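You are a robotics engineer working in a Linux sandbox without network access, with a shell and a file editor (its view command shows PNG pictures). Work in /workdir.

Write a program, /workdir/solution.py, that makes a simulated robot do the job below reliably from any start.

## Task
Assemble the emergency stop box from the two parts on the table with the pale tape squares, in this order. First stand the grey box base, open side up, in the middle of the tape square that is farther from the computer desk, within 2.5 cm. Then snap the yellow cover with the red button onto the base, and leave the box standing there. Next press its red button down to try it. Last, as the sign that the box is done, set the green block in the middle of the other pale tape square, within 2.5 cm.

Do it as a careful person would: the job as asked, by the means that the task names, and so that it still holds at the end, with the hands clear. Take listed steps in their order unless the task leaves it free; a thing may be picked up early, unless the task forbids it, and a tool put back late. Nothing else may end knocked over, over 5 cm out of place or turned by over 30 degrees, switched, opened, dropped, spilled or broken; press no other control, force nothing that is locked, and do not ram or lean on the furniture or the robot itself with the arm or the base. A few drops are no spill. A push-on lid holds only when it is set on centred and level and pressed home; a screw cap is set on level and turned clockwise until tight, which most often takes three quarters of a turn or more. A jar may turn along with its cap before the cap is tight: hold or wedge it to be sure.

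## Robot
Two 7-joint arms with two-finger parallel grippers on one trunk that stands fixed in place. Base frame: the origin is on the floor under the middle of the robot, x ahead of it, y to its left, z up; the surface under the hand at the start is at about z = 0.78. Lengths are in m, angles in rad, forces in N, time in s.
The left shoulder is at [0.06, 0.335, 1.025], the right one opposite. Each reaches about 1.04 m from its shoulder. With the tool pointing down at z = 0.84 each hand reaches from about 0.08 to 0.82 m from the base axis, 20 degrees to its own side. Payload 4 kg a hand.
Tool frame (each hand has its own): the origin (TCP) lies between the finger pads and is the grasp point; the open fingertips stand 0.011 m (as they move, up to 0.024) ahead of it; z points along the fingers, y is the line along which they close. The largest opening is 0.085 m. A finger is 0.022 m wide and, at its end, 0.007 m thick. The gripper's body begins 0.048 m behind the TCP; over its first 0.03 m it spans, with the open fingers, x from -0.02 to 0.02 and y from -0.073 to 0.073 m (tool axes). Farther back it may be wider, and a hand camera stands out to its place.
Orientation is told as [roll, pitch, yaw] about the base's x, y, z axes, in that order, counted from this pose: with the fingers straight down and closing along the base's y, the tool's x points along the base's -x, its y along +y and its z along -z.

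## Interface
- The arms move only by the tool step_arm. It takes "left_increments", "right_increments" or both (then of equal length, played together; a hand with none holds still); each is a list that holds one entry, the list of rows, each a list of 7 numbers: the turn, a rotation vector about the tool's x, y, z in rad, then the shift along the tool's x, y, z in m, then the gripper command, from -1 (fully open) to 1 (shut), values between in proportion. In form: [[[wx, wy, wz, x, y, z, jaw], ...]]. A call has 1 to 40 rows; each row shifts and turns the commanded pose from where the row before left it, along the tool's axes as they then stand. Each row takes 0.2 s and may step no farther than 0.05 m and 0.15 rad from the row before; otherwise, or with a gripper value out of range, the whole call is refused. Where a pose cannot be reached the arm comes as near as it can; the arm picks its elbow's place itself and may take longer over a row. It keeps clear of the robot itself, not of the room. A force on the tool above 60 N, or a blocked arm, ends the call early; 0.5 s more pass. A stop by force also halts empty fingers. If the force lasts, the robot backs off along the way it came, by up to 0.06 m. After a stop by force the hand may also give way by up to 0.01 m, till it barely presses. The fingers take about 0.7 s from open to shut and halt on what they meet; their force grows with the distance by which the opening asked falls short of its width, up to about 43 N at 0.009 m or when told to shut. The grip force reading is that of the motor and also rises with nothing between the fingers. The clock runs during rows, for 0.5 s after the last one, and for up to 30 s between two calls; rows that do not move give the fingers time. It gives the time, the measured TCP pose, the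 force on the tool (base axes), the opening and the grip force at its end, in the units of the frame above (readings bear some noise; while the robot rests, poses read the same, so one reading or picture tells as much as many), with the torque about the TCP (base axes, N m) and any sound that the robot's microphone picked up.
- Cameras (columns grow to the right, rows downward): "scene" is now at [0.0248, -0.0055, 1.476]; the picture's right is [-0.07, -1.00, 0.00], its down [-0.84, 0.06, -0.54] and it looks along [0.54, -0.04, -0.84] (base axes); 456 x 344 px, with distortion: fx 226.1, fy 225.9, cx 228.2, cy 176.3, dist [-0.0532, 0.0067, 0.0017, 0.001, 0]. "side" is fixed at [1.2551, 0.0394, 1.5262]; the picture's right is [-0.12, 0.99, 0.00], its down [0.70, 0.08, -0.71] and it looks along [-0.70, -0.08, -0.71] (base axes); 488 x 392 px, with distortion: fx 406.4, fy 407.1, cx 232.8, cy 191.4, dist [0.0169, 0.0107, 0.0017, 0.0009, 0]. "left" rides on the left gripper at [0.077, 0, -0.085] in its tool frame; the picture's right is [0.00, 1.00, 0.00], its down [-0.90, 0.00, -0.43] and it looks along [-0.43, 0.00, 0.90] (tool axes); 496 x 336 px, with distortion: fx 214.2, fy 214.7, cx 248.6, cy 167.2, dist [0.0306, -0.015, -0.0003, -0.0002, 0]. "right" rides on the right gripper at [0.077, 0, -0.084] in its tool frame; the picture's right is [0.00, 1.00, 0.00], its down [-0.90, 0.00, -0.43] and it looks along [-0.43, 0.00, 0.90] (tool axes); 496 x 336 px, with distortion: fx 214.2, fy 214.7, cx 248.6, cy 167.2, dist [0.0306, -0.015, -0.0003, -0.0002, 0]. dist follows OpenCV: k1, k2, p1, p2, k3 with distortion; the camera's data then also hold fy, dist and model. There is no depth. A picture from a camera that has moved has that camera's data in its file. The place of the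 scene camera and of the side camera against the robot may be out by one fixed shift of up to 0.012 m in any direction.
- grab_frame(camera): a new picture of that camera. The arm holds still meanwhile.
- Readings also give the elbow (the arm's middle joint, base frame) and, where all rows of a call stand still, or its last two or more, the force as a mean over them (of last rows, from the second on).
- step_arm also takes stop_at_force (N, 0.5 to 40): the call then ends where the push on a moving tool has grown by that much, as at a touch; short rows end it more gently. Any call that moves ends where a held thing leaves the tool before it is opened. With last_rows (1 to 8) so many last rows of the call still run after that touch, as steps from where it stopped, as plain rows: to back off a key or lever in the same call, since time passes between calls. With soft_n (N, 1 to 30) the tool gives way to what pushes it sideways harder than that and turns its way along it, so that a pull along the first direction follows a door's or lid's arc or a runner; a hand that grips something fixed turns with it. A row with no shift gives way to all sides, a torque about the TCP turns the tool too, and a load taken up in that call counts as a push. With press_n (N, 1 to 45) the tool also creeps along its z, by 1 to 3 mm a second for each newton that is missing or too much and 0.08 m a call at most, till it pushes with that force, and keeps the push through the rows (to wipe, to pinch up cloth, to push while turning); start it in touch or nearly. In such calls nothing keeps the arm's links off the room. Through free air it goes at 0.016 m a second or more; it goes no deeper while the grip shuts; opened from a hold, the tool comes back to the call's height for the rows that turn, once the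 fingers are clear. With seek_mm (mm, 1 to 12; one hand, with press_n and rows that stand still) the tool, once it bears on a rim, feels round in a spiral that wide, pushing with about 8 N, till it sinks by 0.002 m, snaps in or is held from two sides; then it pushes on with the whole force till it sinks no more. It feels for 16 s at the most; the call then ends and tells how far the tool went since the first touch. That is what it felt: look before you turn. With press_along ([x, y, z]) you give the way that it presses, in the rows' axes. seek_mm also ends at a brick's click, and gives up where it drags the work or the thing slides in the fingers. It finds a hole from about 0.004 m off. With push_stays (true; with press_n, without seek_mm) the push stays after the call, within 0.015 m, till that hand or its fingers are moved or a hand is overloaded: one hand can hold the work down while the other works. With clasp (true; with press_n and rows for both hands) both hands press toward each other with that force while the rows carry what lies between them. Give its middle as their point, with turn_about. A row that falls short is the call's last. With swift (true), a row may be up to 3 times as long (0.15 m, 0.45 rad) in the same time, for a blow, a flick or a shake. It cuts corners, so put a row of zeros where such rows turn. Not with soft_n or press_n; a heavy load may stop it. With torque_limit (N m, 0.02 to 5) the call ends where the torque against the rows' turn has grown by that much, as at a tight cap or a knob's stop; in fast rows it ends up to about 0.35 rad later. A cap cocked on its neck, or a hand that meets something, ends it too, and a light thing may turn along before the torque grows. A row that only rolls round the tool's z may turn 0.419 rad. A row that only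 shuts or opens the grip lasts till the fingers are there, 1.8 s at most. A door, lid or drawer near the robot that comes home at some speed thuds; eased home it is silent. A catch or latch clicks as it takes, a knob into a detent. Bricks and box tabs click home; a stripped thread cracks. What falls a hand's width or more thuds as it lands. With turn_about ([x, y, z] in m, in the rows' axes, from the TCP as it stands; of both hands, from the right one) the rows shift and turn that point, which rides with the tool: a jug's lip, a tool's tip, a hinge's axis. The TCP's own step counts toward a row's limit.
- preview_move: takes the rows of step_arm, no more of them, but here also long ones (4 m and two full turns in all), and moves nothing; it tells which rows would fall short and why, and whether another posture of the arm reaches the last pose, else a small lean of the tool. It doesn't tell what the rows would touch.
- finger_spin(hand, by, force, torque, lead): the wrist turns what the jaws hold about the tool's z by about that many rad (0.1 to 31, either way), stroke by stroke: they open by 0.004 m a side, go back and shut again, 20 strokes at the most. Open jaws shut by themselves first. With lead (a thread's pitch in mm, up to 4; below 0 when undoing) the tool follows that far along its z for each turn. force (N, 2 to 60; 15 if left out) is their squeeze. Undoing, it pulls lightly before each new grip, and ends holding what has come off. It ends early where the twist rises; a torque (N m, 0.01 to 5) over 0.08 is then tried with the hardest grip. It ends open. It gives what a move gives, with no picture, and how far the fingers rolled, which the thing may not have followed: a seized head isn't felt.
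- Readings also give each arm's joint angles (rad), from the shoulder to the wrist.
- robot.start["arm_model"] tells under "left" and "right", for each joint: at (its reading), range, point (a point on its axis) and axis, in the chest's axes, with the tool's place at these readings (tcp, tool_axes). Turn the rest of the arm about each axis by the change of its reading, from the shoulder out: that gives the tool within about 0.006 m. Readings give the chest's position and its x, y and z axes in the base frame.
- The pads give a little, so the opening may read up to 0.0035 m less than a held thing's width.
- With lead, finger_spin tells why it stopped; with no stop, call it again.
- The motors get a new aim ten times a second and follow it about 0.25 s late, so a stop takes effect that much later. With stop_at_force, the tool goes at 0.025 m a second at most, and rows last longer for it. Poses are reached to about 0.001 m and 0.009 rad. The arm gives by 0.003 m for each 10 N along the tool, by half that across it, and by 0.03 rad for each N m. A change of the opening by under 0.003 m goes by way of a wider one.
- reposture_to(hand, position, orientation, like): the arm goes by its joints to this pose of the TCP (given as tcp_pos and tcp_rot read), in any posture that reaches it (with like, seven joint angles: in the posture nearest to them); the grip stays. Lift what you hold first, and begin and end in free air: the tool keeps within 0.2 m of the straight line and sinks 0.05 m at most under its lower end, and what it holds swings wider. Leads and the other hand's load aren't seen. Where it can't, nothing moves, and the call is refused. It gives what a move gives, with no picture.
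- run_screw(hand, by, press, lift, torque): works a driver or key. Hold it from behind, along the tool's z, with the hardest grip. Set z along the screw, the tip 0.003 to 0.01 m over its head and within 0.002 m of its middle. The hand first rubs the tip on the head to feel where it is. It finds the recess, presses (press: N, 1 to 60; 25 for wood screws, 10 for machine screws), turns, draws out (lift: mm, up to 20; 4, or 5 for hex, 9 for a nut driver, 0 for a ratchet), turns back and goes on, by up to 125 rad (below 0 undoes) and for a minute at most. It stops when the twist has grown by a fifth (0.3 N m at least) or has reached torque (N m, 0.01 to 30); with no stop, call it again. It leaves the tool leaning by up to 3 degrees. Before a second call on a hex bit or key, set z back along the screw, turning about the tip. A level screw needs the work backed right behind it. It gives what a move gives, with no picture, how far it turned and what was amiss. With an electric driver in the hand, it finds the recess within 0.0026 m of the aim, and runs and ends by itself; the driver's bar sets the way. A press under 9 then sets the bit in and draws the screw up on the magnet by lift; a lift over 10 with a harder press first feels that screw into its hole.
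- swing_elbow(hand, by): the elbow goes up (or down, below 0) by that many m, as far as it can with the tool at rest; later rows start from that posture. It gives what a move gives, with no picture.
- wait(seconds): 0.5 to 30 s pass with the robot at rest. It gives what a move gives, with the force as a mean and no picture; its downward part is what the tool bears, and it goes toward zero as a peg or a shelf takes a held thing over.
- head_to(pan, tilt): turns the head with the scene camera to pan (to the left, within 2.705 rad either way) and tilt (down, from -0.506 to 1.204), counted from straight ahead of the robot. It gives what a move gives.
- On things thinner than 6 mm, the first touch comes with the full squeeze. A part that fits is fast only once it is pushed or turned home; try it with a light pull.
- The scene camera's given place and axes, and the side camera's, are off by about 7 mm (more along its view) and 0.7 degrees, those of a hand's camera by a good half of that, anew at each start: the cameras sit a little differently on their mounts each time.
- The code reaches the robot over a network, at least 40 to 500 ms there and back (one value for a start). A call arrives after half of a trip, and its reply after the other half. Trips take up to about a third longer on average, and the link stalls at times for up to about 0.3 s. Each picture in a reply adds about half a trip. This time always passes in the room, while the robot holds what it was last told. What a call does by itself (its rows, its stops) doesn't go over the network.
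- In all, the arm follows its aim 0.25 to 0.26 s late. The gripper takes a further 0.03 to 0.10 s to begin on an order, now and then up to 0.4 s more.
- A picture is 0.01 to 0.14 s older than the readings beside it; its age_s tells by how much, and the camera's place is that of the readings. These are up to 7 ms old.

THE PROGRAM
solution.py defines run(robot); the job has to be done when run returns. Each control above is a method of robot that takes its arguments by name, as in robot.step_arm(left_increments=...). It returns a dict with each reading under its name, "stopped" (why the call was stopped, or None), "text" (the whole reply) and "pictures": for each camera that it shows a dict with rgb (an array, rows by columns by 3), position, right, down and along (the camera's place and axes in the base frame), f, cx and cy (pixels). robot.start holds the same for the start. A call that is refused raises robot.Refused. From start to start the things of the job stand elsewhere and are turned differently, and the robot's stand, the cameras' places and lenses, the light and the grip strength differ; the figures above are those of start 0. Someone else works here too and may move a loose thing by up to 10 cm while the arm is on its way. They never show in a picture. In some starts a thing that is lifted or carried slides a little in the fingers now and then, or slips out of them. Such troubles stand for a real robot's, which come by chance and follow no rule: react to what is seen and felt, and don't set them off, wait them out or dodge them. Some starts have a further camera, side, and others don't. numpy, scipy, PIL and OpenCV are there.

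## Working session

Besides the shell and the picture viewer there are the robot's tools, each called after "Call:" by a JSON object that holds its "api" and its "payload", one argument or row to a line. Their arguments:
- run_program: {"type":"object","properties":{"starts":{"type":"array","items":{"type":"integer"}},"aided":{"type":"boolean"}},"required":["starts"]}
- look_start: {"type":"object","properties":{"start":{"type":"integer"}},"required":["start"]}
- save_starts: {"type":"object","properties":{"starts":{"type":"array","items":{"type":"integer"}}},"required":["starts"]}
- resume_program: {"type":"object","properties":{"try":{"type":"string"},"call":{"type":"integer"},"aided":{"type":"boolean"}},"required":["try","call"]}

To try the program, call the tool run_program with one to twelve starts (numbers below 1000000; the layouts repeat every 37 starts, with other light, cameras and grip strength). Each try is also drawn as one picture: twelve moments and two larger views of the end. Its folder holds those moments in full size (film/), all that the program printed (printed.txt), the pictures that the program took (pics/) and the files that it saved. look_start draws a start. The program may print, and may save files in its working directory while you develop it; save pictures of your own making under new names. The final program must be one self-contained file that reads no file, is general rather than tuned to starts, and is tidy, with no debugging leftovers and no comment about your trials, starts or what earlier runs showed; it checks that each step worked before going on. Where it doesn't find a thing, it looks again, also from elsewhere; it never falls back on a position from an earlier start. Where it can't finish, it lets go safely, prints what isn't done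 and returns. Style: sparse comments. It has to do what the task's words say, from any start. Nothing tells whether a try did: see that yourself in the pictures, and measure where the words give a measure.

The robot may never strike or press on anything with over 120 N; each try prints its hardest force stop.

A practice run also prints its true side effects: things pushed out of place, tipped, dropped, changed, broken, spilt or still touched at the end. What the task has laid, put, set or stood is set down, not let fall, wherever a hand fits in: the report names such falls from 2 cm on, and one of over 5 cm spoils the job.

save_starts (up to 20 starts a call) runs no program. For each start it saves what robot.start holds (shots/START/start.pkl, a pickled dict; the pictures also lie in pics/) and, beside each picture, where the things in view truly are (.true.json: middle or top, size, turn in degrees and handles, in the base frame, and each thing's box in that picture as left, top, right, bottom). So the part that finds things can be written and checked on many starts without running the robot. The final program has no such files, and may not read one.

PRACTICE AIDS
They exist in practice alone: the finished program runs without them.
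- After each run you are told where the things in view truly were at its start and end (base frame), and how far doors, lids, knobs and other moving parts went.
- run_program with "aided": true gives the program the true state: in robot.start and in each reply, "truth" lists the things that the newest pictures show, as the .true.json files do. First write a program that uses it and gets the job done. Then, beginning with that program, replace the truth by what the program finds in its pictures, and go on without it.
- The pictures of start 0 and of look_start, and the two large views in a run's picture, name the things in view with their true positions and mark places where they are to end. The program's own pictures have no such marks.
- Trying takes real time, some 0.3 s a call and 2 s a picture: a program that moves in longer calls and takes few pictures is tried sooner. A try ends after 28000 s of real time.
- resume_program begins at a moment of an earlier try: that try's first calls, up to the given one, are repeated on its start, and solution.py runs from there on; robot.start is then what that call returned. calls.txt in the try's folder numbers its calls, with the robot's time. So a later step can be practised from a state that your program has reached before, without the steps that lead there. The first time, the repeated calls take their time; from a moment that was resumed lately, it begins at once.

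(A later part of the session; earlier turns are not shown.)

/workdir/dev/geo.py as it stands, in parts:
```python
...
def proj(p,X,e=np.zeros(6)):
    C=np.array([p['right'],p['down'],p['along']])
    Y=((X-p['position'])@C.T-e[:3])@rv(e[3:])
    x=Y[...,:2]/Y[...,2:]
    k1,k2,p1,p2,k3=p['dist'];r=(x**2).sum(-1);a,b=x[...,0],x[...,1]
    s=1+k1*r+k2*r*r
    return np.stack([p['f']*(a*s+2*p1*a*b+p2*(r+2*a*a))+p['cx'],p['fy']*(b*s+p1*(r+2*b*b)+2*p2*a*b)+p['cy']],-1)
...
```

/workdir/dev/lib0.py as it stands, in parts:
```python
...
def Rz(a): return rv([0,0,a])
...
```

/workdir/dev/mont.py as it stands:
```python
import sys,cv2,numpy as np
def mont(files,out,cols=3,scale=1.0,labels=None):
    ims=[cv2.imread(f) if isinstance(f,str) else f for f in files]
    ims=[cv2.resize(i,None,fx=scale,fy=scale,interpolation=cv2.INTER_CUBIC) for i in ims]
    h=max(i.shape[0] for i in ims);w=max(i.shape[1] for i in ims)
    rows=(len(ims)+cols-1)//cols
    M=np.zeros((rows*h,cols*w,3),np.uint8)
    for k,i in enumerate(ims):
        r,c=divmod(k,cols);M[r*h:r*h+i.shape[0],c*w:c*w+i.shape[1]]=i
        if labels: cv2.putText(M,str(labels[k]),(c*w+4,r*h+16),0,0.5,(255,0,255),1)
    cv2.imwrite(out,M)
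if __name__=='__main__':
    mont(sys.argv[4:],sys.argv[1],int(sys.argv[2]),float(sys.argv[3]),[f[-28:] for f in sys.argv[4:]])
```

Call:
{"api": "run_program", "payload": {
  "starts": [3,6,9,10],
  "aided": true
}}

```text
start 3: the program ran to its end; ended at 63 s after 39 calls; force stops 0; side effects: none; picture: runs/009_start3/film.png
truly, at the start (base frame, m): switch box base middle [0.802, 0.268, 0.802], turned 13.0 degrees; near tape square top [0.831, -0.113, 0.78], turned 0.0 degrees; red stop button middle [0.67, -0.17, 0.845], slid to 0.0 (shut 0.0, open 0.004); green wooden block middle [0.958, 0.238, 0.797], turned -60.0 degrees; far tape square top [0.668, 0.195, 0.78], turned 0.0 degrees; switch box cover middle [0.67, -0.17, 0.803], turned 0.0 degrees; contact actuator middle [0.802, 0.268, 0.808], slid to -0.0 (shut 0.0, open 0.004)
truly, at the end (base frame, m): switch box base middle [0.802, 0.268, 0.802], turned 13.0 degrees; near tape square top [0.831, -0.113, 0.78], turned 0.0 degrees; red stop button middle [0.67, -0.17, 0.845], slid to 0.0 (shut 0.0, open 0.004); green wooden block middle [0.958, 0.238, 0.797], turned -60.0 degrees; far tape square top [0.668, 0.195, 0.78], turned 0.0 degrees; blue wooden block middle [0.967, 0.324, 0.937], turned -1.0 degrees; red wooden block middle [0.967, 0.324, 0.902], turned -6.0 degrees; red wooden block middle [0.966, 0.324, 0.867], turned -8.0 degrees; contact actuator middle [0.802, 0.268, 0.808], slid to -0.0 (shut 0.0, open 0.004); red wooden block middle [0.967, 0.324, 0.832], turned -5.0 degrees; plain wooden block middle [0.967, 0.324, 0.797], turned -9.0 degrees; target sheet middle [0.924, 0.015, 0.78]; orange wooden block middle [0.627, -0.506, 0.802], turned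 -7.0 degrees; yellow wooden block middle [0.625, -0.576, 0.802], turned 4.0 degrees
truly, parts that move: red stop button slides from 0 (shut) to 4 (open) mm: 0 at the start, 0 to 0 on the way, 0 at the end; contact actuator slides from 0 (shut) to 4 (open) mm: -0 at the start, -0 to -0 on the way, -0 at the end
left err [ 0.4  0.2 -0.6] [-0.002 -0.003  0.002] t 7.0 q [-1.21, -0.518, -0.895, 2.053, -0.745, 0.866, 0.581] F [0.2, 0.5, -0.1] []
right err [-0.6 -0.1  0.2] [ 0.006 -0.001 -0.004] t 14.5 q [-0.473, -0.253, -0.588, 2.056, -0.086, 0.651, -0.103] F [0.6, -0.8, -0.1] []
left err [-0.1  1.1  0.9] [ 0.004  0.006 -0.   ] t 25.6 q [-2.129, -0.618, -1.815, 1.6, -0.983, 0.733, 0.569] F [0.7, 0.6, 0.3] []
left err [-0.7 -1.1 -0.5] [0.    0.    0.002] t 30.0 q [-1.635, -0.271, -0.791, 1.806, -0.428, 1.339, 0.902] F [0.1, 0.3, 0.1] []
right err [ 0.  -0.5  0. ] [-0.004 -0.001  0.   ] t 33.4 q [-0.016, 0.513, -0.777, 1.496, 1.08, 0.848, -1.164] F [0.4, -0.3, 0.1] []
right err [ 1.2 -0.1  1.1] [ 0.002 -0.002  0.001] t 38.6 q [-1.216, -0.194, -0.531, 1.801, -0.3, 1.281, 0.737] F [-0.9, -0.8, 0.0] []
right err [-0.3 -0.1 -3. ] [ 0.002  0.009 -0.001] t 42.0 q [-0.002, 0.541, -0.539, 1.682, 0.798, 0.66, -0.977] F [-0.3, 1.1, -0.1] []
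right err [-0.4 -0.5 -1.3] [-0.003 -0.001 -0.002] t 45.7 q [-0.323, 0.876, -0.965, 1.354, 0.679, 0.981, 0.145] F [-0.3, -0.5, -0.3] []
right err [0.3 2.3 0.3] [-0.001 -0.002  0.002] t 50.1 q [-0.475, 1.19, -1.276, 1.08, 0.653, 1.267, 1.122] F [-0.3, -0.1, -0.3] []
right err [-0.3 -1.  -1.8] [-0.    -0.004 -0.   ] t 55.1 q [-2.225, 0.394, -2.145, 1.806, 0.316, 1.255, 0.044] F [-0.1, 0.9, -0.3] []
left err [0.6 0.1 1.8] [-0.002 -0.002 -0.   ] t 56.6 q [-1.494, -0.278, -0.527, 2.32, -0.855, 0.88, 1.464] F [-0.4, -0.1, 0.1] []
left err [-3.6  2.1 -1.2] [0.004 0.001 0.003] t 61.2 q [-0.129, 0.723, -0.328, 1.237, 0.241, 0.419, -0.012] F [-0.1, 0.7, -0.1] []

start 6: the program ran to its end; ended at 66 s after 45 calls; force stops 0; side effects: none; picture: runs/009_start6/film.png
truly, at the start (base frame, m): switch box base middle [0.722, 0.126, 0.802], turned -141.0 degrees; near tape square top [0.831, -0.113, 0.78], turned 0.0 degrees; red stop button middle [0.67, -0.17, 0.845], slid to 0.0 (shut 0.0, open 0.004); green wooden block middle [0.768, 0.015, 0.797], turned -128.0 degrees; far tape square top [0.668, 0.195, 0.78], turned 0.0 degrees; switch box cover middle [0.67, -0.17, 0.803], turned 0.0 degrees; contact actuator middle [0.722, 0.126, 0.808], slid to -0.0 (shut 0.0, open 0.004)
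truly, at the end (base frame, m): switch box base middle [0.722, 0.126, 0.802], turned -141.0 degrees; near tape square top [0.831, -0.113, 0.78], turned 0.0 degrees; red stop button middle [0.67, -0.17, 0.845], slid to 0.0 (shut 0.0, open 0.004); green wooden block middle [0.768, 0.015, 0.797], turned -128.0 degrees; far tape square top [0.668, 0.195, 0.78], turned 0.0 degrees; contact actuator middle [0.722, 0.126, 0.808], slid to -0.0 (shut 0.0, open 0.004); switch box cover middle [0.67, -0.17, 0.803], turned 0.0 degrees; blue wooden block middle [0.925, 0.179, 0.937], turned -1.0 degrees; red wooden block middle [0.925, 0.179, 0.902], turned -6.0 degrees; red wooden block middle [0.924, 0.179, 0.867], turned -8.0 degrees; red wooden block middle [0.925, 0.179, 0.832], turned -5.0 degrees; target sheet middle [0.924, 0.015, 0.78]; plain wooden block middle [0.925, 0.179, 0.797], turned -9.0 degrees; orange wooden block middle [0.627, -0.506, 0.802], turned -7.0 degrees; yellow wooden block middle [0.625, -0.576, 0.802], turned 4.0 degrees
truly, parts that move: red stop button slides from 0 (shut) to 4 (open) mm: 0 at the start, 0 to 0 on the way, 0 at the end; contact actuator slides from 0 (shut) to 4 (open) mm: -0 at the start, -0 to -0 on the way, -0 at the end
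left err [ 0.1 -1.2  1.1] [-0.003  0.001  0.001] t 6.3 q [-0.527, -0.26, -0.628, 2.049, -0.117, 0.658, -0.07] F [-0.1, -0.2, -0.3] []
right err [ 0.  -0.7 -0.5] [ 0.003 -0.001  0.001] t 13.5 q [-0.763, -0.312, -0.759, 2.054, -0.304, 0.675, 0.129] F [0.5, -0.1, -0.1] []
left err [-2.8  1.1  1. ] [ 0.     0.003 -0.002] t 24.4 q [-0.255, 0.405, -0.731, 1.62, 0.892, 0.644, -0.915] F [-0.2, 0.3, 0.6] []
left err [ 1.5 -1.2 -1.8] [ 0.004 -0.005  0.002] t 29.1 q [-1.255, -0.202, -0.562, 1.813, -0.311, 1.269, 0.747] F [0.2, 0.1, -0.3] []
right err [-1.4 -0.1  1.1] [-0.005  0.008 -0.   ] t 31.7 q [-2.08, -0.579, -2.087, 1.484, -0.525, 0.632, 0.035] F [1.1, -1.1, 1.6] []
right err [ 3.3  1.2 -1.4] [ 0.005  0.001 -0.002] t 36.2 q [-2.053, 0.471, -2.114, 1.794, 0.424, 1.304, -0.106] F [0.0, -0.7, 0.8] []
right err [-4.8 -1.3 -2.7] [-0.002  0.001  0.001] t 40.2 q [-0.133, 0.592, -0.763, 1.7, 0.99, 0.744, -1.124] F [0.0, 0.0, -0.5] []
right err [ 2.1 -0.1  1.2] [ 0.001  0.001 -0.   ] t 44.1 q [-0.368, 0.951, -1.124, 1.337, 0.829, 1.061, 0.061] F [0.1, -1.0, -0.1] []
right err [-0.1  0.5  0.1] [ 0.003 -0.003  0.003] t 47.2 q [-0.494, 1.251, -1.407, 1.084, 0.78, 1.314, 1.061] F [0.3, 0.1, 0.0] []
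right err [ 3.1 -0.2  1.8] [ 0.     0.003 -0.004] t 51.8 q [-2.049, 0.471, -2.117, 1.785, 0.433, 1.318, -0.112] F [0.6, -0.2, -0.5] []
left err [-0.2  2.5 -1.3] [-0.003  0.003  0.002] t 56.0 q [0.059, 0.682, -0.59, 1.454, 0.855, 0.789, -0.988] F [0.1, 2.0, 0.4] []
left err [ 0.3 -2.6 -0.1] [-0.005 -0.002 -0.004] t 59.8 q [-0.375, 0.997, -1.031, 1.436, 0.85, 0.703, 0.054] F [-0.3, 1.3, 0.3] []
left err [0.5 0.7 1.2] [-0.    -0.     0.004] t 62.9 q [-0.005, 0.588, -0.628, 1.428, 0.852, 0.808, -0.93] F [-1.0, -0.3, -0.5] []
left err [ 0.1  0.6 -2.1] [ 0.006  0.003 -0.001] t 65.2 q [0.248, 0.51, -0.492, 1.667, 1.218, 0.548, -1.335] F [-0.2, 0.7, 1.0] []

start 9: the program ran to its end; ended at 77 s after 39 calls; force stops 0; side effects: none; picture: runs/009_start9/film.png
truly, at the start (base frame, m): switch box base middle [0.875, -0.115, 0.802], turned -47.0 degrees; near tape square top [0.781, -0.063, 0.78], turned 0.0 degrees; red stop button middle [0.62, -0.12, 0.845], slid to 0.0 (shut 0.0, open 0.004); green wooden block middle [0.725, 0.189, 0.797], turned 164.0 degrees; far tape square top [0.618, 0.245, 0.78], turned 0.0 degrees; switch box cover middle [0.62, -0.12, 0.803], turned 0.0 degrees; orange wooden block middle [0.577, -0.456, 0.802], turned -7.0 degrees; white wooden block middle [0.641, -0.454, 0.802], turned 5.0 degrees
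truly, at the end (base frame, m): switch box base middle [0.875, -0.115, 0.802], turned -47.0 degrees; near tape square top [0.781, -0.063, 0.78], turned 0.0 degrees; red stop button middle [0.62, -0.12, 0.845], slid to 0.0 (shut 0.0, open 0.004); green wooden block middle [0.725, 0.189, 0.797], turned 164.0 degrees; far tape square top [0.618, 0.245, 0.78], turned 0.0 degrees; orange wooden block middle [0.577, -0.456, 0.802], turned -7.0 degrees; target sheet middle [0.874, 0.065, 0.78]; yellow wooden block middle [0.575, -0.526, 0.802], turned 4.0 degrees; switch box cover middle [0.62, -0.12, 0.803], turned 0.0 degrees; blue wooden block middle [1.017, 0.229, 0.937], turned -1.0 degrees; red wooden block middle [1.017, 0.229, 0.902], turned -6.0 degrees; white wooden block middle [0.641, -0.454, 0.802], turned 5.0 degrees; red wooden block middle [1.016, 0.229, 0.867], turned -8.0 degrees; block tray middle [0.655, -0.49, 0.793], turned 0.0 degrees; red wooden block middle [1.017, 0.229, 0.832], turned -5.0 degrees
truly, parts that move: red stop button slides from 0 (shut) to 4 (open) mm: 0 at the start, 0 to 0 on the way, 0 at the end; contact actuator slides from 0 (shut) to 4 (open) mm: -0 at the start, -0 to -0 on the way, -0 at the end
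left err [-0.1  0.2  0.4] [ 0.    -0.001  0.002] t 8.3 q [-0.51, -0.258, -0.616, 2.054, -0.103, 0.653, -0.08] F [-0.1, 0.5, 0.2] []
right err [ 0.5 -0.4 -0.7] [-0.    -0.005 -0.004] t 16.8 q [-0.656, -0.286, -0.707, 2.058, -0.209, 0.654, 0.028] F [-0.1, -0.5, -0.3] []
left err [ 0.2 -0.6 -0.3] [ 0.001  0.005 -0.002] t 31.7 q [-0.202, 0.398, -0.658, 1.613, 0.85, 0.625, -0.887] F [1.4, -0.2, 0.4] []
left err [-1.1 -1.9 -2.6] [ 0.    -0.006  0.004] t 37.0 q [-1.084, -0.194, -0.429, 1.826, -0.278, 1.257, 0.703] F [-0.5, -0.3, -0.6] []
right err [-0.9 -0.6  0.6] [-0.003 -0.002  0.002] t 41.8 q [-2.14, -0.531, -2.218, 1.499, -0.377, 0.576, -0.068] F [-0.5, -0.1, -0.5] []
right err [ 0.1  2.  -0.4] [ 0.004  0.002 -0.003] t 48.0 q [-2.185, 0.407, -2.142, 1.799, 0.337, 1.272, 0.002] F [-0.5, 0.7, 0.0] []
right err [-0.7 -1.7 -0.4] [-0.002  0.004  0.005] t 52.7 q [-2.107, -0.546, -2.285, 1.765, -0.468, 0.553, -0.005] F [0.6, 0.7, -0.1] []
right err [-0.4  0.4 -0.3] [ 0.002 -0.005 -0.001] t 58.0 q [-2.553, -0.651, -2.531, 1.522, -0.702, 0.925, 1.07] F [-0.6, 0.1, 0.9] []
right err [0.7 1.1 0.5] [-0.003 -0.002 -0.   ] t 62.5 q [-2.779, -0.848, -2.438, 1.325, -1.023, 1.389, 2.096] F [0.2, -1.4, -0.6] []
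right err [ 0.7 -1.5  0.3] [ 0.003 -0.002 -0.001] t 69.0 q [-1.798, -0.309, -0.871, 1.796, -0.485, 1.381, 0.983] F [0.1, -0.1, -0.1] []
left err [ 0.6 -0.1  0.3] [-0.008 -0.006  0.002] t 70.8 q [-1.014, -0.237, -0.18, 2.335, -0.742, 0.75, 1.307] F [0.1, 0.1, 1.0] []
left err [-0.2  1.1 -1.2] [ 0.004  0.007 -0.   ] t 75.0 q [0.113, 0.241, -0.12, 2.016, 0.433, 0.103, -0.429] F [-0.3, 0.1, 0.2] []

start 10: the program ran to its end; ended at 69 s after 45 calls; force stops 0; side effects: none; picture: runs/009_start10/film.png
truly, at the start (base frame, m): switch box base middle [0.727, 0.186, 0.802], turned 107.0 degrees; near tape square top [0.831, -0.063, 0.78], turned 0.0 degrees; red stop button middle [0.67, -0.12, 0.845], slid to 0.0 (shut 0.0, open 0.004); green wooden block middle [0.706, 0.335, 0.797], turned -75.0 degrees; far tape square top [0.668, 0.245, 0.78], turned 0.0 degrees; switch box cover middle [0.67, -0.12, 0.803], turned 0.0 degrees; contact actuator middle [0.727, 0.186, 0.808], slid to -0.0 (shut 0.0, open 0.004)
truly, at the end (base frame, m): switch box base middle [0.727, 0.186, 0.802], turned 107.0 degrees; near tape square top [0.831, -0.063, 0.78], turned 0.0 degrees; red stop button middle [0.67, -0.12, 0.845], slid to 0.0 (shut 0.0, open 0.004); green wooden block middle [0.706, 0.335, 0.797], turned -75.0 degrees; far tape square top [0.668, 0.245, 0.78], turned 0.0 degrees; contact actuator middle [0.727, 0.186, 0.808], slid to -0.0 (shut 0.0, open 0.004); blue wooden block middle [0.967, 0.316, 0.937], turned -1.0 degrees; red wooden block middle [0.967, 0.316, 0.902], turned -6.0 degrees; red wooden block middle [0.966, 0.316, 0.867], turned -8.0 degrees; orange wooden block middle [0.627, -0.456, 0.802], turned -7.0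 degrees; yellow wooden block middle [0.625, -0.526, 0.802], turned 4.0 degrees; red wooden block middle [0.967, 0.316, 0.832], turned -5.0 degrees; plain wooden block middle [0.967, 0.316, 0.797], turned -9.0 degrees
truly, parts that move: red stop button slides from 0 (shut) to 4 (open) mm: 0 at the start, 0 to 0 on the way, 0 at the end; contact actuator slides from 0 (shut) to 4 (open) mm: -0 at the start, -0 to -0 on the way, -0 at the end
left err [ 0.2 -0.4 -0.6] [0.003 0.001 0.001] t 6.7 q [-0.773, -0.314, -0.775, 2.051, -0.297, 0.679, 0.12] F [-0.7, 0.5, 0.4] []
right err [-0.1  0.3  0.2] [ 0.002 -0.005  0.001] t 14.2 q [-0.536, -0.264, -0.632, 2.056, -0.124, 0.651, -0.059] F [-0.1, 1.3, 0.3] []
left err [-0.6 -0.5  0.5] [-0.     0.003  0.   ] t 26.3 q [-2.295, -0.447, -2.206, 1.613, -0.578, 0.541, 0.29] F [0.7, -0.3, 0.0] []
left err [ 0.1 -1.1 -1. ] [-0.002 -0.005  0.001] t 30.3 q [-2.238, 0.387, -2.152, 1.806, 0.305, 1.251, 0.047] F [-0.3, 0.2, 0.4] []
right err [-0.2 -1.6  0.9] [ 0.     0.006 -0.004] t 34.1 q [-0.061, 0.539, -0.86, 1.485, 1.121, 0.892, -1.178] F [0.1, -0.4, -0.3] []
right err [ 1.6  0.7 -1.9] [-0.004 -0.003  0.001] t 39.5 q [-1.95, 0.555, -2.143, 1.805, 0.532, 1.356, -0.23] F [1.2, -0.6, -0.4] []
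right err [-1.6 -1.2  1. ] [ 0.006  0.002 -0.002] t 43.8 q [-0.047, 0.653, -0.82, 1.614, 1.038, 0.85, -1.21] F [0.8, -0.2, -0.3] []
right err [0.8 1.2 0.3] [-0.001 -0.001  0.006] t 47.2 q [-0.267, 0.981, -1.148, 1.3, 0.892, 1.089, -0.037] F [0.7, -0.1, 1.1] []
right err [0.8 1.3 0.3] [ 0.001 -0.004  0.005] t 50.6 q [-0.407, 1.264, -1.429, 1.077, 0.827, 1.297, 0.976] F [-0.3, -0.1, -0.2] []
right err [-1.6  1.7 -1.3] [ 0.002 -0.002 -0.003] t 55.6 q [-2.011, 0.522, -2.149, 1.806, 0.485, 1.337, -0.183] F [0.7, -0.2, -0.7] []
left err [-0.3  0.8  0.3] [-0.002  0.001 -0.001] t 59.0 q [-2.367, -0.73, -2.211, 1.508, -0.787, 0.733, 0.354] F [0.8, -0.4, 0.2] []
left err [-0.1  0.3  0.5] [-0.001  0.005 -0.003] t 62.4 q [-2.791, -0.833, -2.454, 1.436, -1.138, 0.991, 1.552] F [0.6, 0.5, 0.3] []
left err [ 0.7  0.9 -0.6] [ 0.002 -0.    -0.   ] t 65.9 q [-2.3, -0.716, -1.979, 1.48, -0.93, 0.826, 0.485] F [0.1, -0.2, 0.5] []
left err [-0.6  0.  -0. ] [-0.    -0.001  0.001] t 67.9 q [-2.704, -0.29, -2.239, 2.061, -1.405, 0.621, 1.67] F [0.2, -0.3, -0.8] []
```

```bash
cd /workdir; python3 - <<'E'
import pickle,sys,cv2
sys.path.insert(0,'dev')
from mont import mont
L=pickle.load(open('runs/009_start3/log.pkl','rb'))[3:-1]
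L2=pickle.load(open('runs/009_start9/log.pkl','rb'))[3:-1]
L=L[:8]+[L[9],L[-1]]+L2[:2]+L2[4:7]+[L2[-1]]
mont([l[2]['pictures'][l[1]]['rgb'][...,::-1].copy() for l in L],'dev/m1.png',4,1,[l[0]+' '+l[1] for l in L])
E
```

```text
(no output)
```

View /workdir/dev/m1.png

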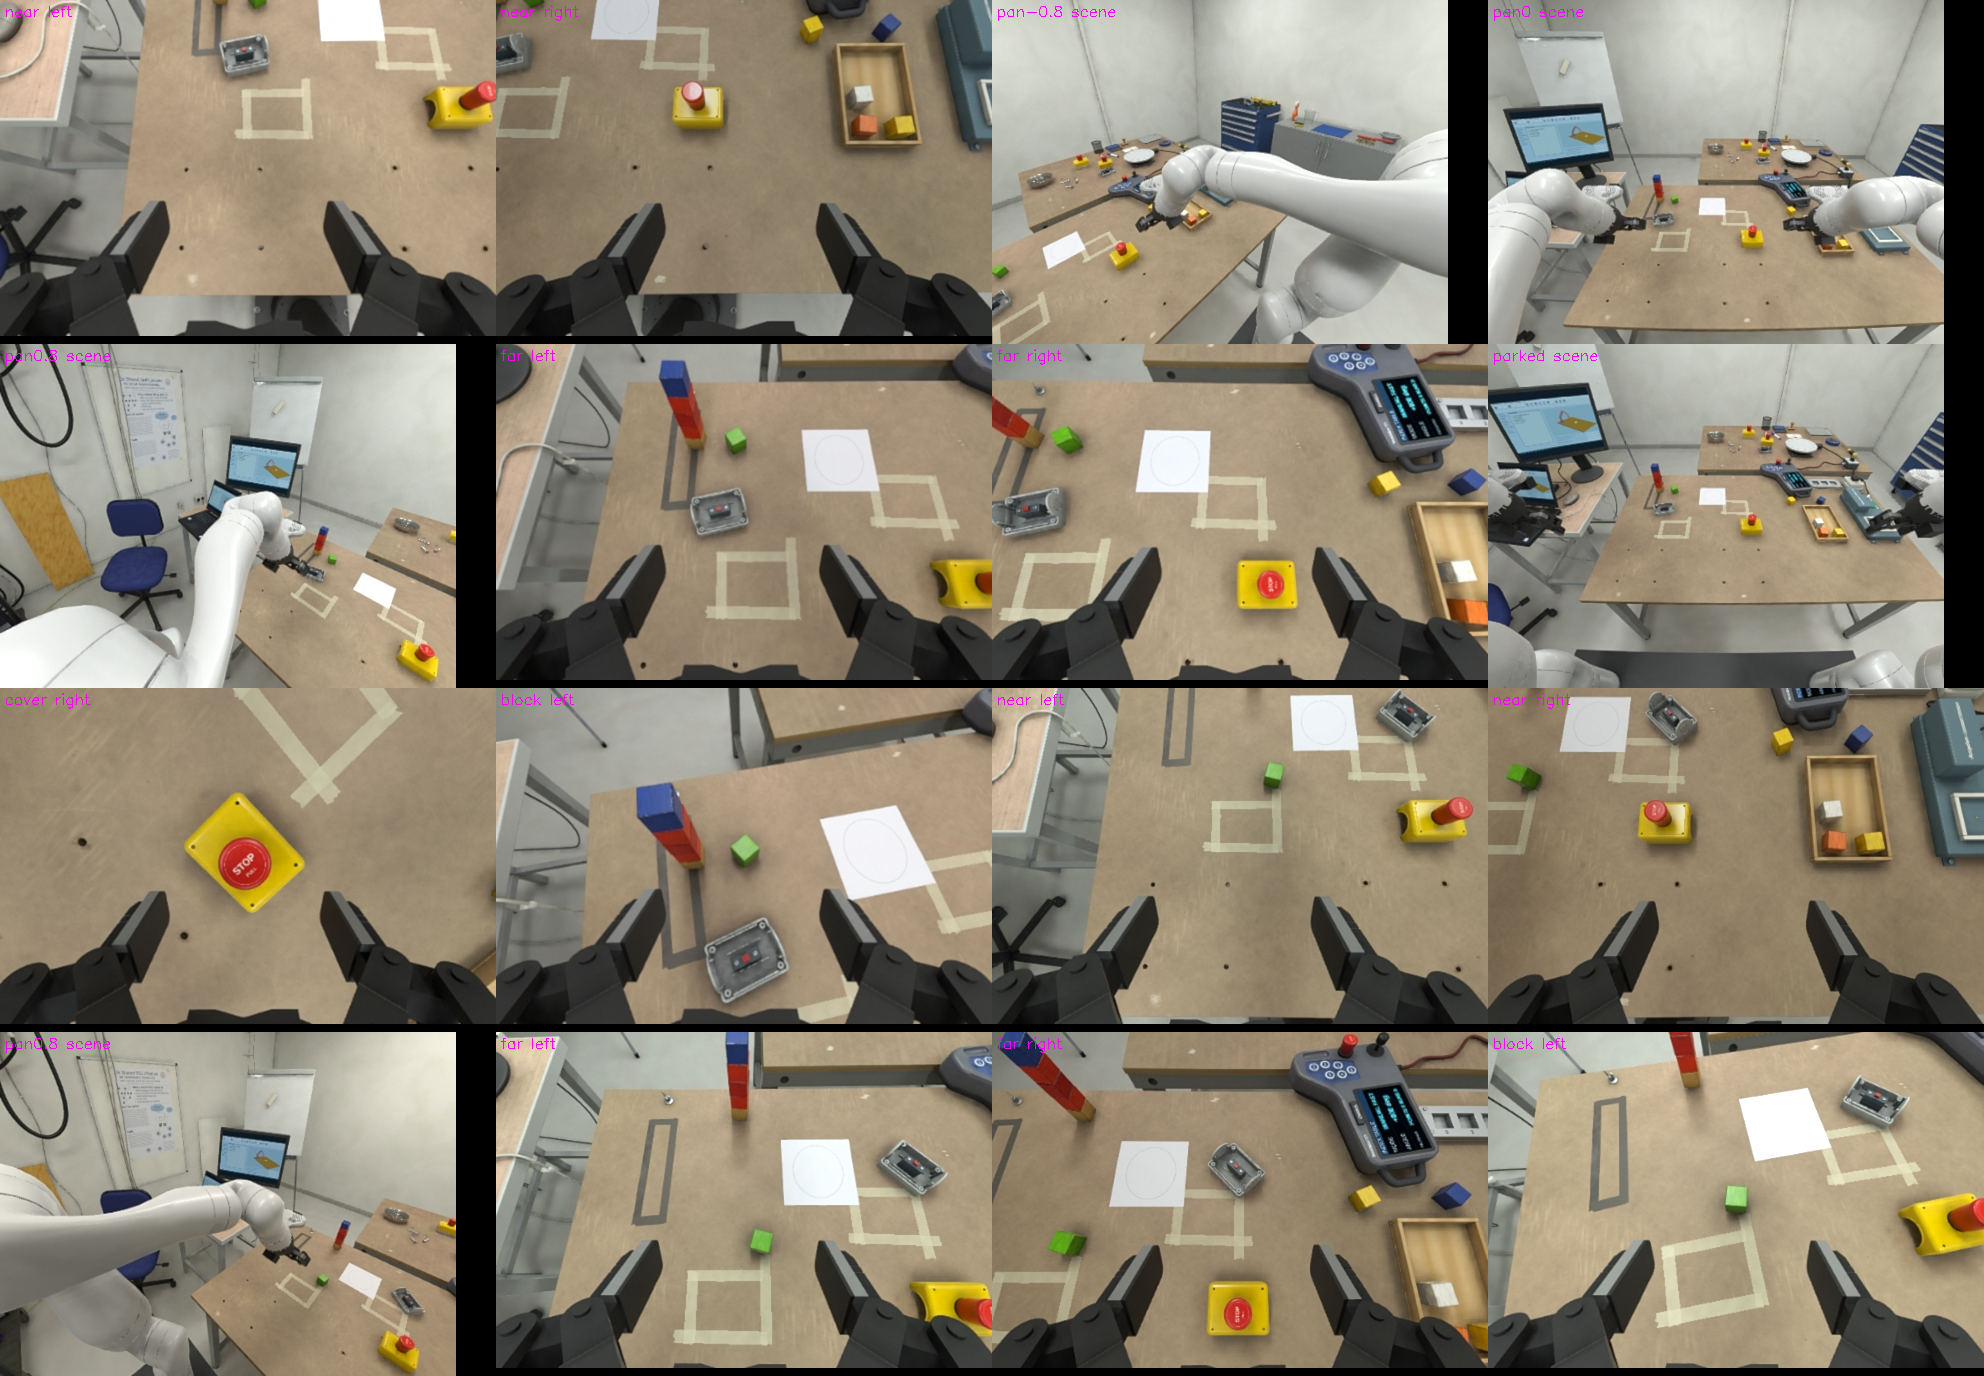

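```bash
cd /workdir; cat > dev/col.py <<'E'
from geo import proj,np,pickle,cv2,Rz
import json,glob
np.set_printoptions(precision=2,suppress=True,linewidth=170)
S={}
def wood(im):
    r,g,b=im.reshape(-1,3).T+1.
    m=(r>1.12*b)&(r<2*b)&(g>0.68*r)&(g<1.02*r)&(r>60)
    return np.median(im.reshape(-1,3)[m],0)
def add(p,T):
    im=p['rgb'].astype(np.float32);w=wood(im);S.setdefault('woodabs',[]).append([np.log(w[1]/w[0]),np.log(w[2]/w[0]),np.log(w.mean()/128)])
    n=np.log((im+4)/(w+4));F=np.dstack([n[...,1]-n[...,0],n[...,2]-n[...,0],n[...,1]])
    def s(k,X):
        u=proj(p,np.array(X,float).reshape(-1,3)).round().astype(int)
        u=u[(u[:,0]>3)&(u[:,0]<490)&(u[:,1]>3)&(u[:,1]<195)]
        if len(u):S.setdefault(k,[]).append(np.median(F[u[:,1],u[:,0]],0))
    at=lambda n,P:np.array(P)@Rz(np.radians(T[n].get('yaw',0))).T+[*T[n].get('centre',T[n].get('top'))[:2],0.78]
    if 'switch box base' in T:s('base',at('switch box base',[[x,y,.015] for x in(-.02,.02) for y in(-.025,0,.025)]))
    s('block',at('green wooden block',[[0,0,.017]]))
    if 'switch box cover' in T:
        s('cover',at('switch box cover',[[x,y,.025] for x in(-.02,.02) for y in(-.03,.03)]));s('button',at('switch box cover',[[0,0,.068]]))
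    s('tape',at('far tape square',[[x,y,0] for x in(-.04,.04) for y in(-.04,-.02,0,.02,.04)]))
    s('wood',at('far tape square',[[-.1,0,0]]))
    s('paper',at('near tape square',[[.093,.128,0]]))
    if 'blue wooden block' in T:
        s('blue',at('blue wooden block',[[0,0,.157]]));s('red',at('blue wooden block',[[0,0,.09]]));s('plain',at('blue wooden block',[[0,0,.017]]))
for s in range(37):
    d=pickle.load(open(f'shots/{s}/start.pkl','rb'));T={}
    for f in glob.glob(f'shots/{s}/pics/*.true.json'):
        for t in json.load(open(f))['things']: T[t['name']]=t
    for h in('left','right'):add(d['pictures'][h],T)
for f in glob.glob('runs/009*/log.pkl'):
    L=pickle.load(open(f,'rb'))
    for l in L[:-1]:
        if l[1]!='scene':add(l[2]['pictures'][l[1]],L[-1])
for k,v in S.items():print(k,len(v),*np.percentile(v,[0,5,50,95,100],axis=0).T)
E
python3 dev/col.py
python3 - <<'E'
import sys;sys.path.insert(0,'dev')
from geo import *
from mont import mont
x=np.load('dev/geo.npy');ims=[]
def rr(a,b,r,z):
    return np.array([[sx*(a-r)+r*np.cos(t),sy*(b-r)+r*np.sin(t),z] for k,(sx,sy) in enumerate(((1,1),(-1,1),(-1,-1),(1,-1))) for t in np.linspace(k,k+1,4)*np.pi/2])
circ=lambda r,z:np.array([[r*np.cos(t),r*np.sin(t),z] for t in np.linspace(0,6.28,30)])
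arch=lambda y:np.array([[.025*np.cos(t),y,.019+.025*np.sin(t)] for t in np.linspace(0,3.14,12)])
for k in (1,3,5,12,14,16):
    p=L[k][2]['pictures']['right'];q=x[6:12] if k<11 else x[12:]
    im=cv2.resize(p['rgb'][70:270,135:365,::-1],None,fx=2.7,fy=2.7,interpolation=cv2.INTER_CUBIC)
    C=[rr(.038,.049,.005,0),rr(.038,.049,.005,.019),arch(.049),arch(-.049),circ(.004,.030)] if k<11 else [rr(.038,.049,.006,0),rr(.038,.049,.006,.037),circ(.02,.074),circ(.018,.078),circ(.016,.044)]
    for c in C:
        u=(proj(p,c@Rz(q[2]).T+[q[0],q[1],.78],x[:6])-[135,70]+.5)*2.7-.5
        cv2.polylines(im,[(u*16).astype(np.int32)],True,(255,255,0),1,cv2.LINE_AA,4)
    ims.append(im)
mont(ims,'dev/m1.png',3)
E
```

```text
woodabs 118 [-0.23 -0.17 -0.13 -0.08 -0.07] [-0.5  -0.42 -0.32 -0.26 -0.22] [-0.36 -0.06  0.1   0.25  0.4 ]
base 59 [-0.02  0.13  0.14  0.16  0.16] [-1.07  0.29  0.32  0.34  0.35] [-0.95 -0.75 -0.37 -0.12  0.13]
cover 38 [-0.48 -0.09 -0.03  0.04  0.08] [-2.64 -2.46 -1.33 -0.23 -0.04] [-0.2  -0.    0.23  0.38  0.43]
tape 49 [-0.    0.01  0.07  0.09  0.14] [-0.04 -0.    0.11  0.12  0.31] [-0.29 -0.13  0.17  0.25  0.28]
wood 83 [-0.03 -0.02  0.    0.02  0.13] [-0.05 -0.04 -0.01  0.02  0.3 ] [-0.23 -0.18 -0.07 -0.01  0.01]
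block 19 [0.38 0.39 0.55 0.64 0.66] [-1.04 -1.   -0.34  0.08  0.08] [-0.44 -0.41  0.23  0.32  0.33]
button 21 [-1.25 -1.22 -1.01 -0.29 -0.15] [-2.26 -1.27 -1.   -0.13  0.03] [-1.34 -1.19 -0.94  0.1   0.33]
paper 25 [0.1  0.12 0.13 0.16 0.16] [0.3  0.31 0.34 0.38 0.38] [0.38 0.41 0.47 0.5  0.5 ]
blue 8 [0.26 0.27 0.38 0.47 0.48] [0.78 0.84 1.17 1.3  1.32] [-1.23 -1.22 -1.12 -0.55 -0.42]
red 12 [-1.33 -1.23 -1.05 -0.39 -0.02] [-1.34 -1.33 -1.19 -0.34 -0.  ] [-1.66 -1.53 -1.32 -0.55  0.02]
plain 16 [-1.22 -1.09 -0.21 -0.14 -0.13] [-1.83 -1.59 -0.66 -0.49 -0.45] [-1.5  -1.4  -0.43 -0.37 -0.34]
```

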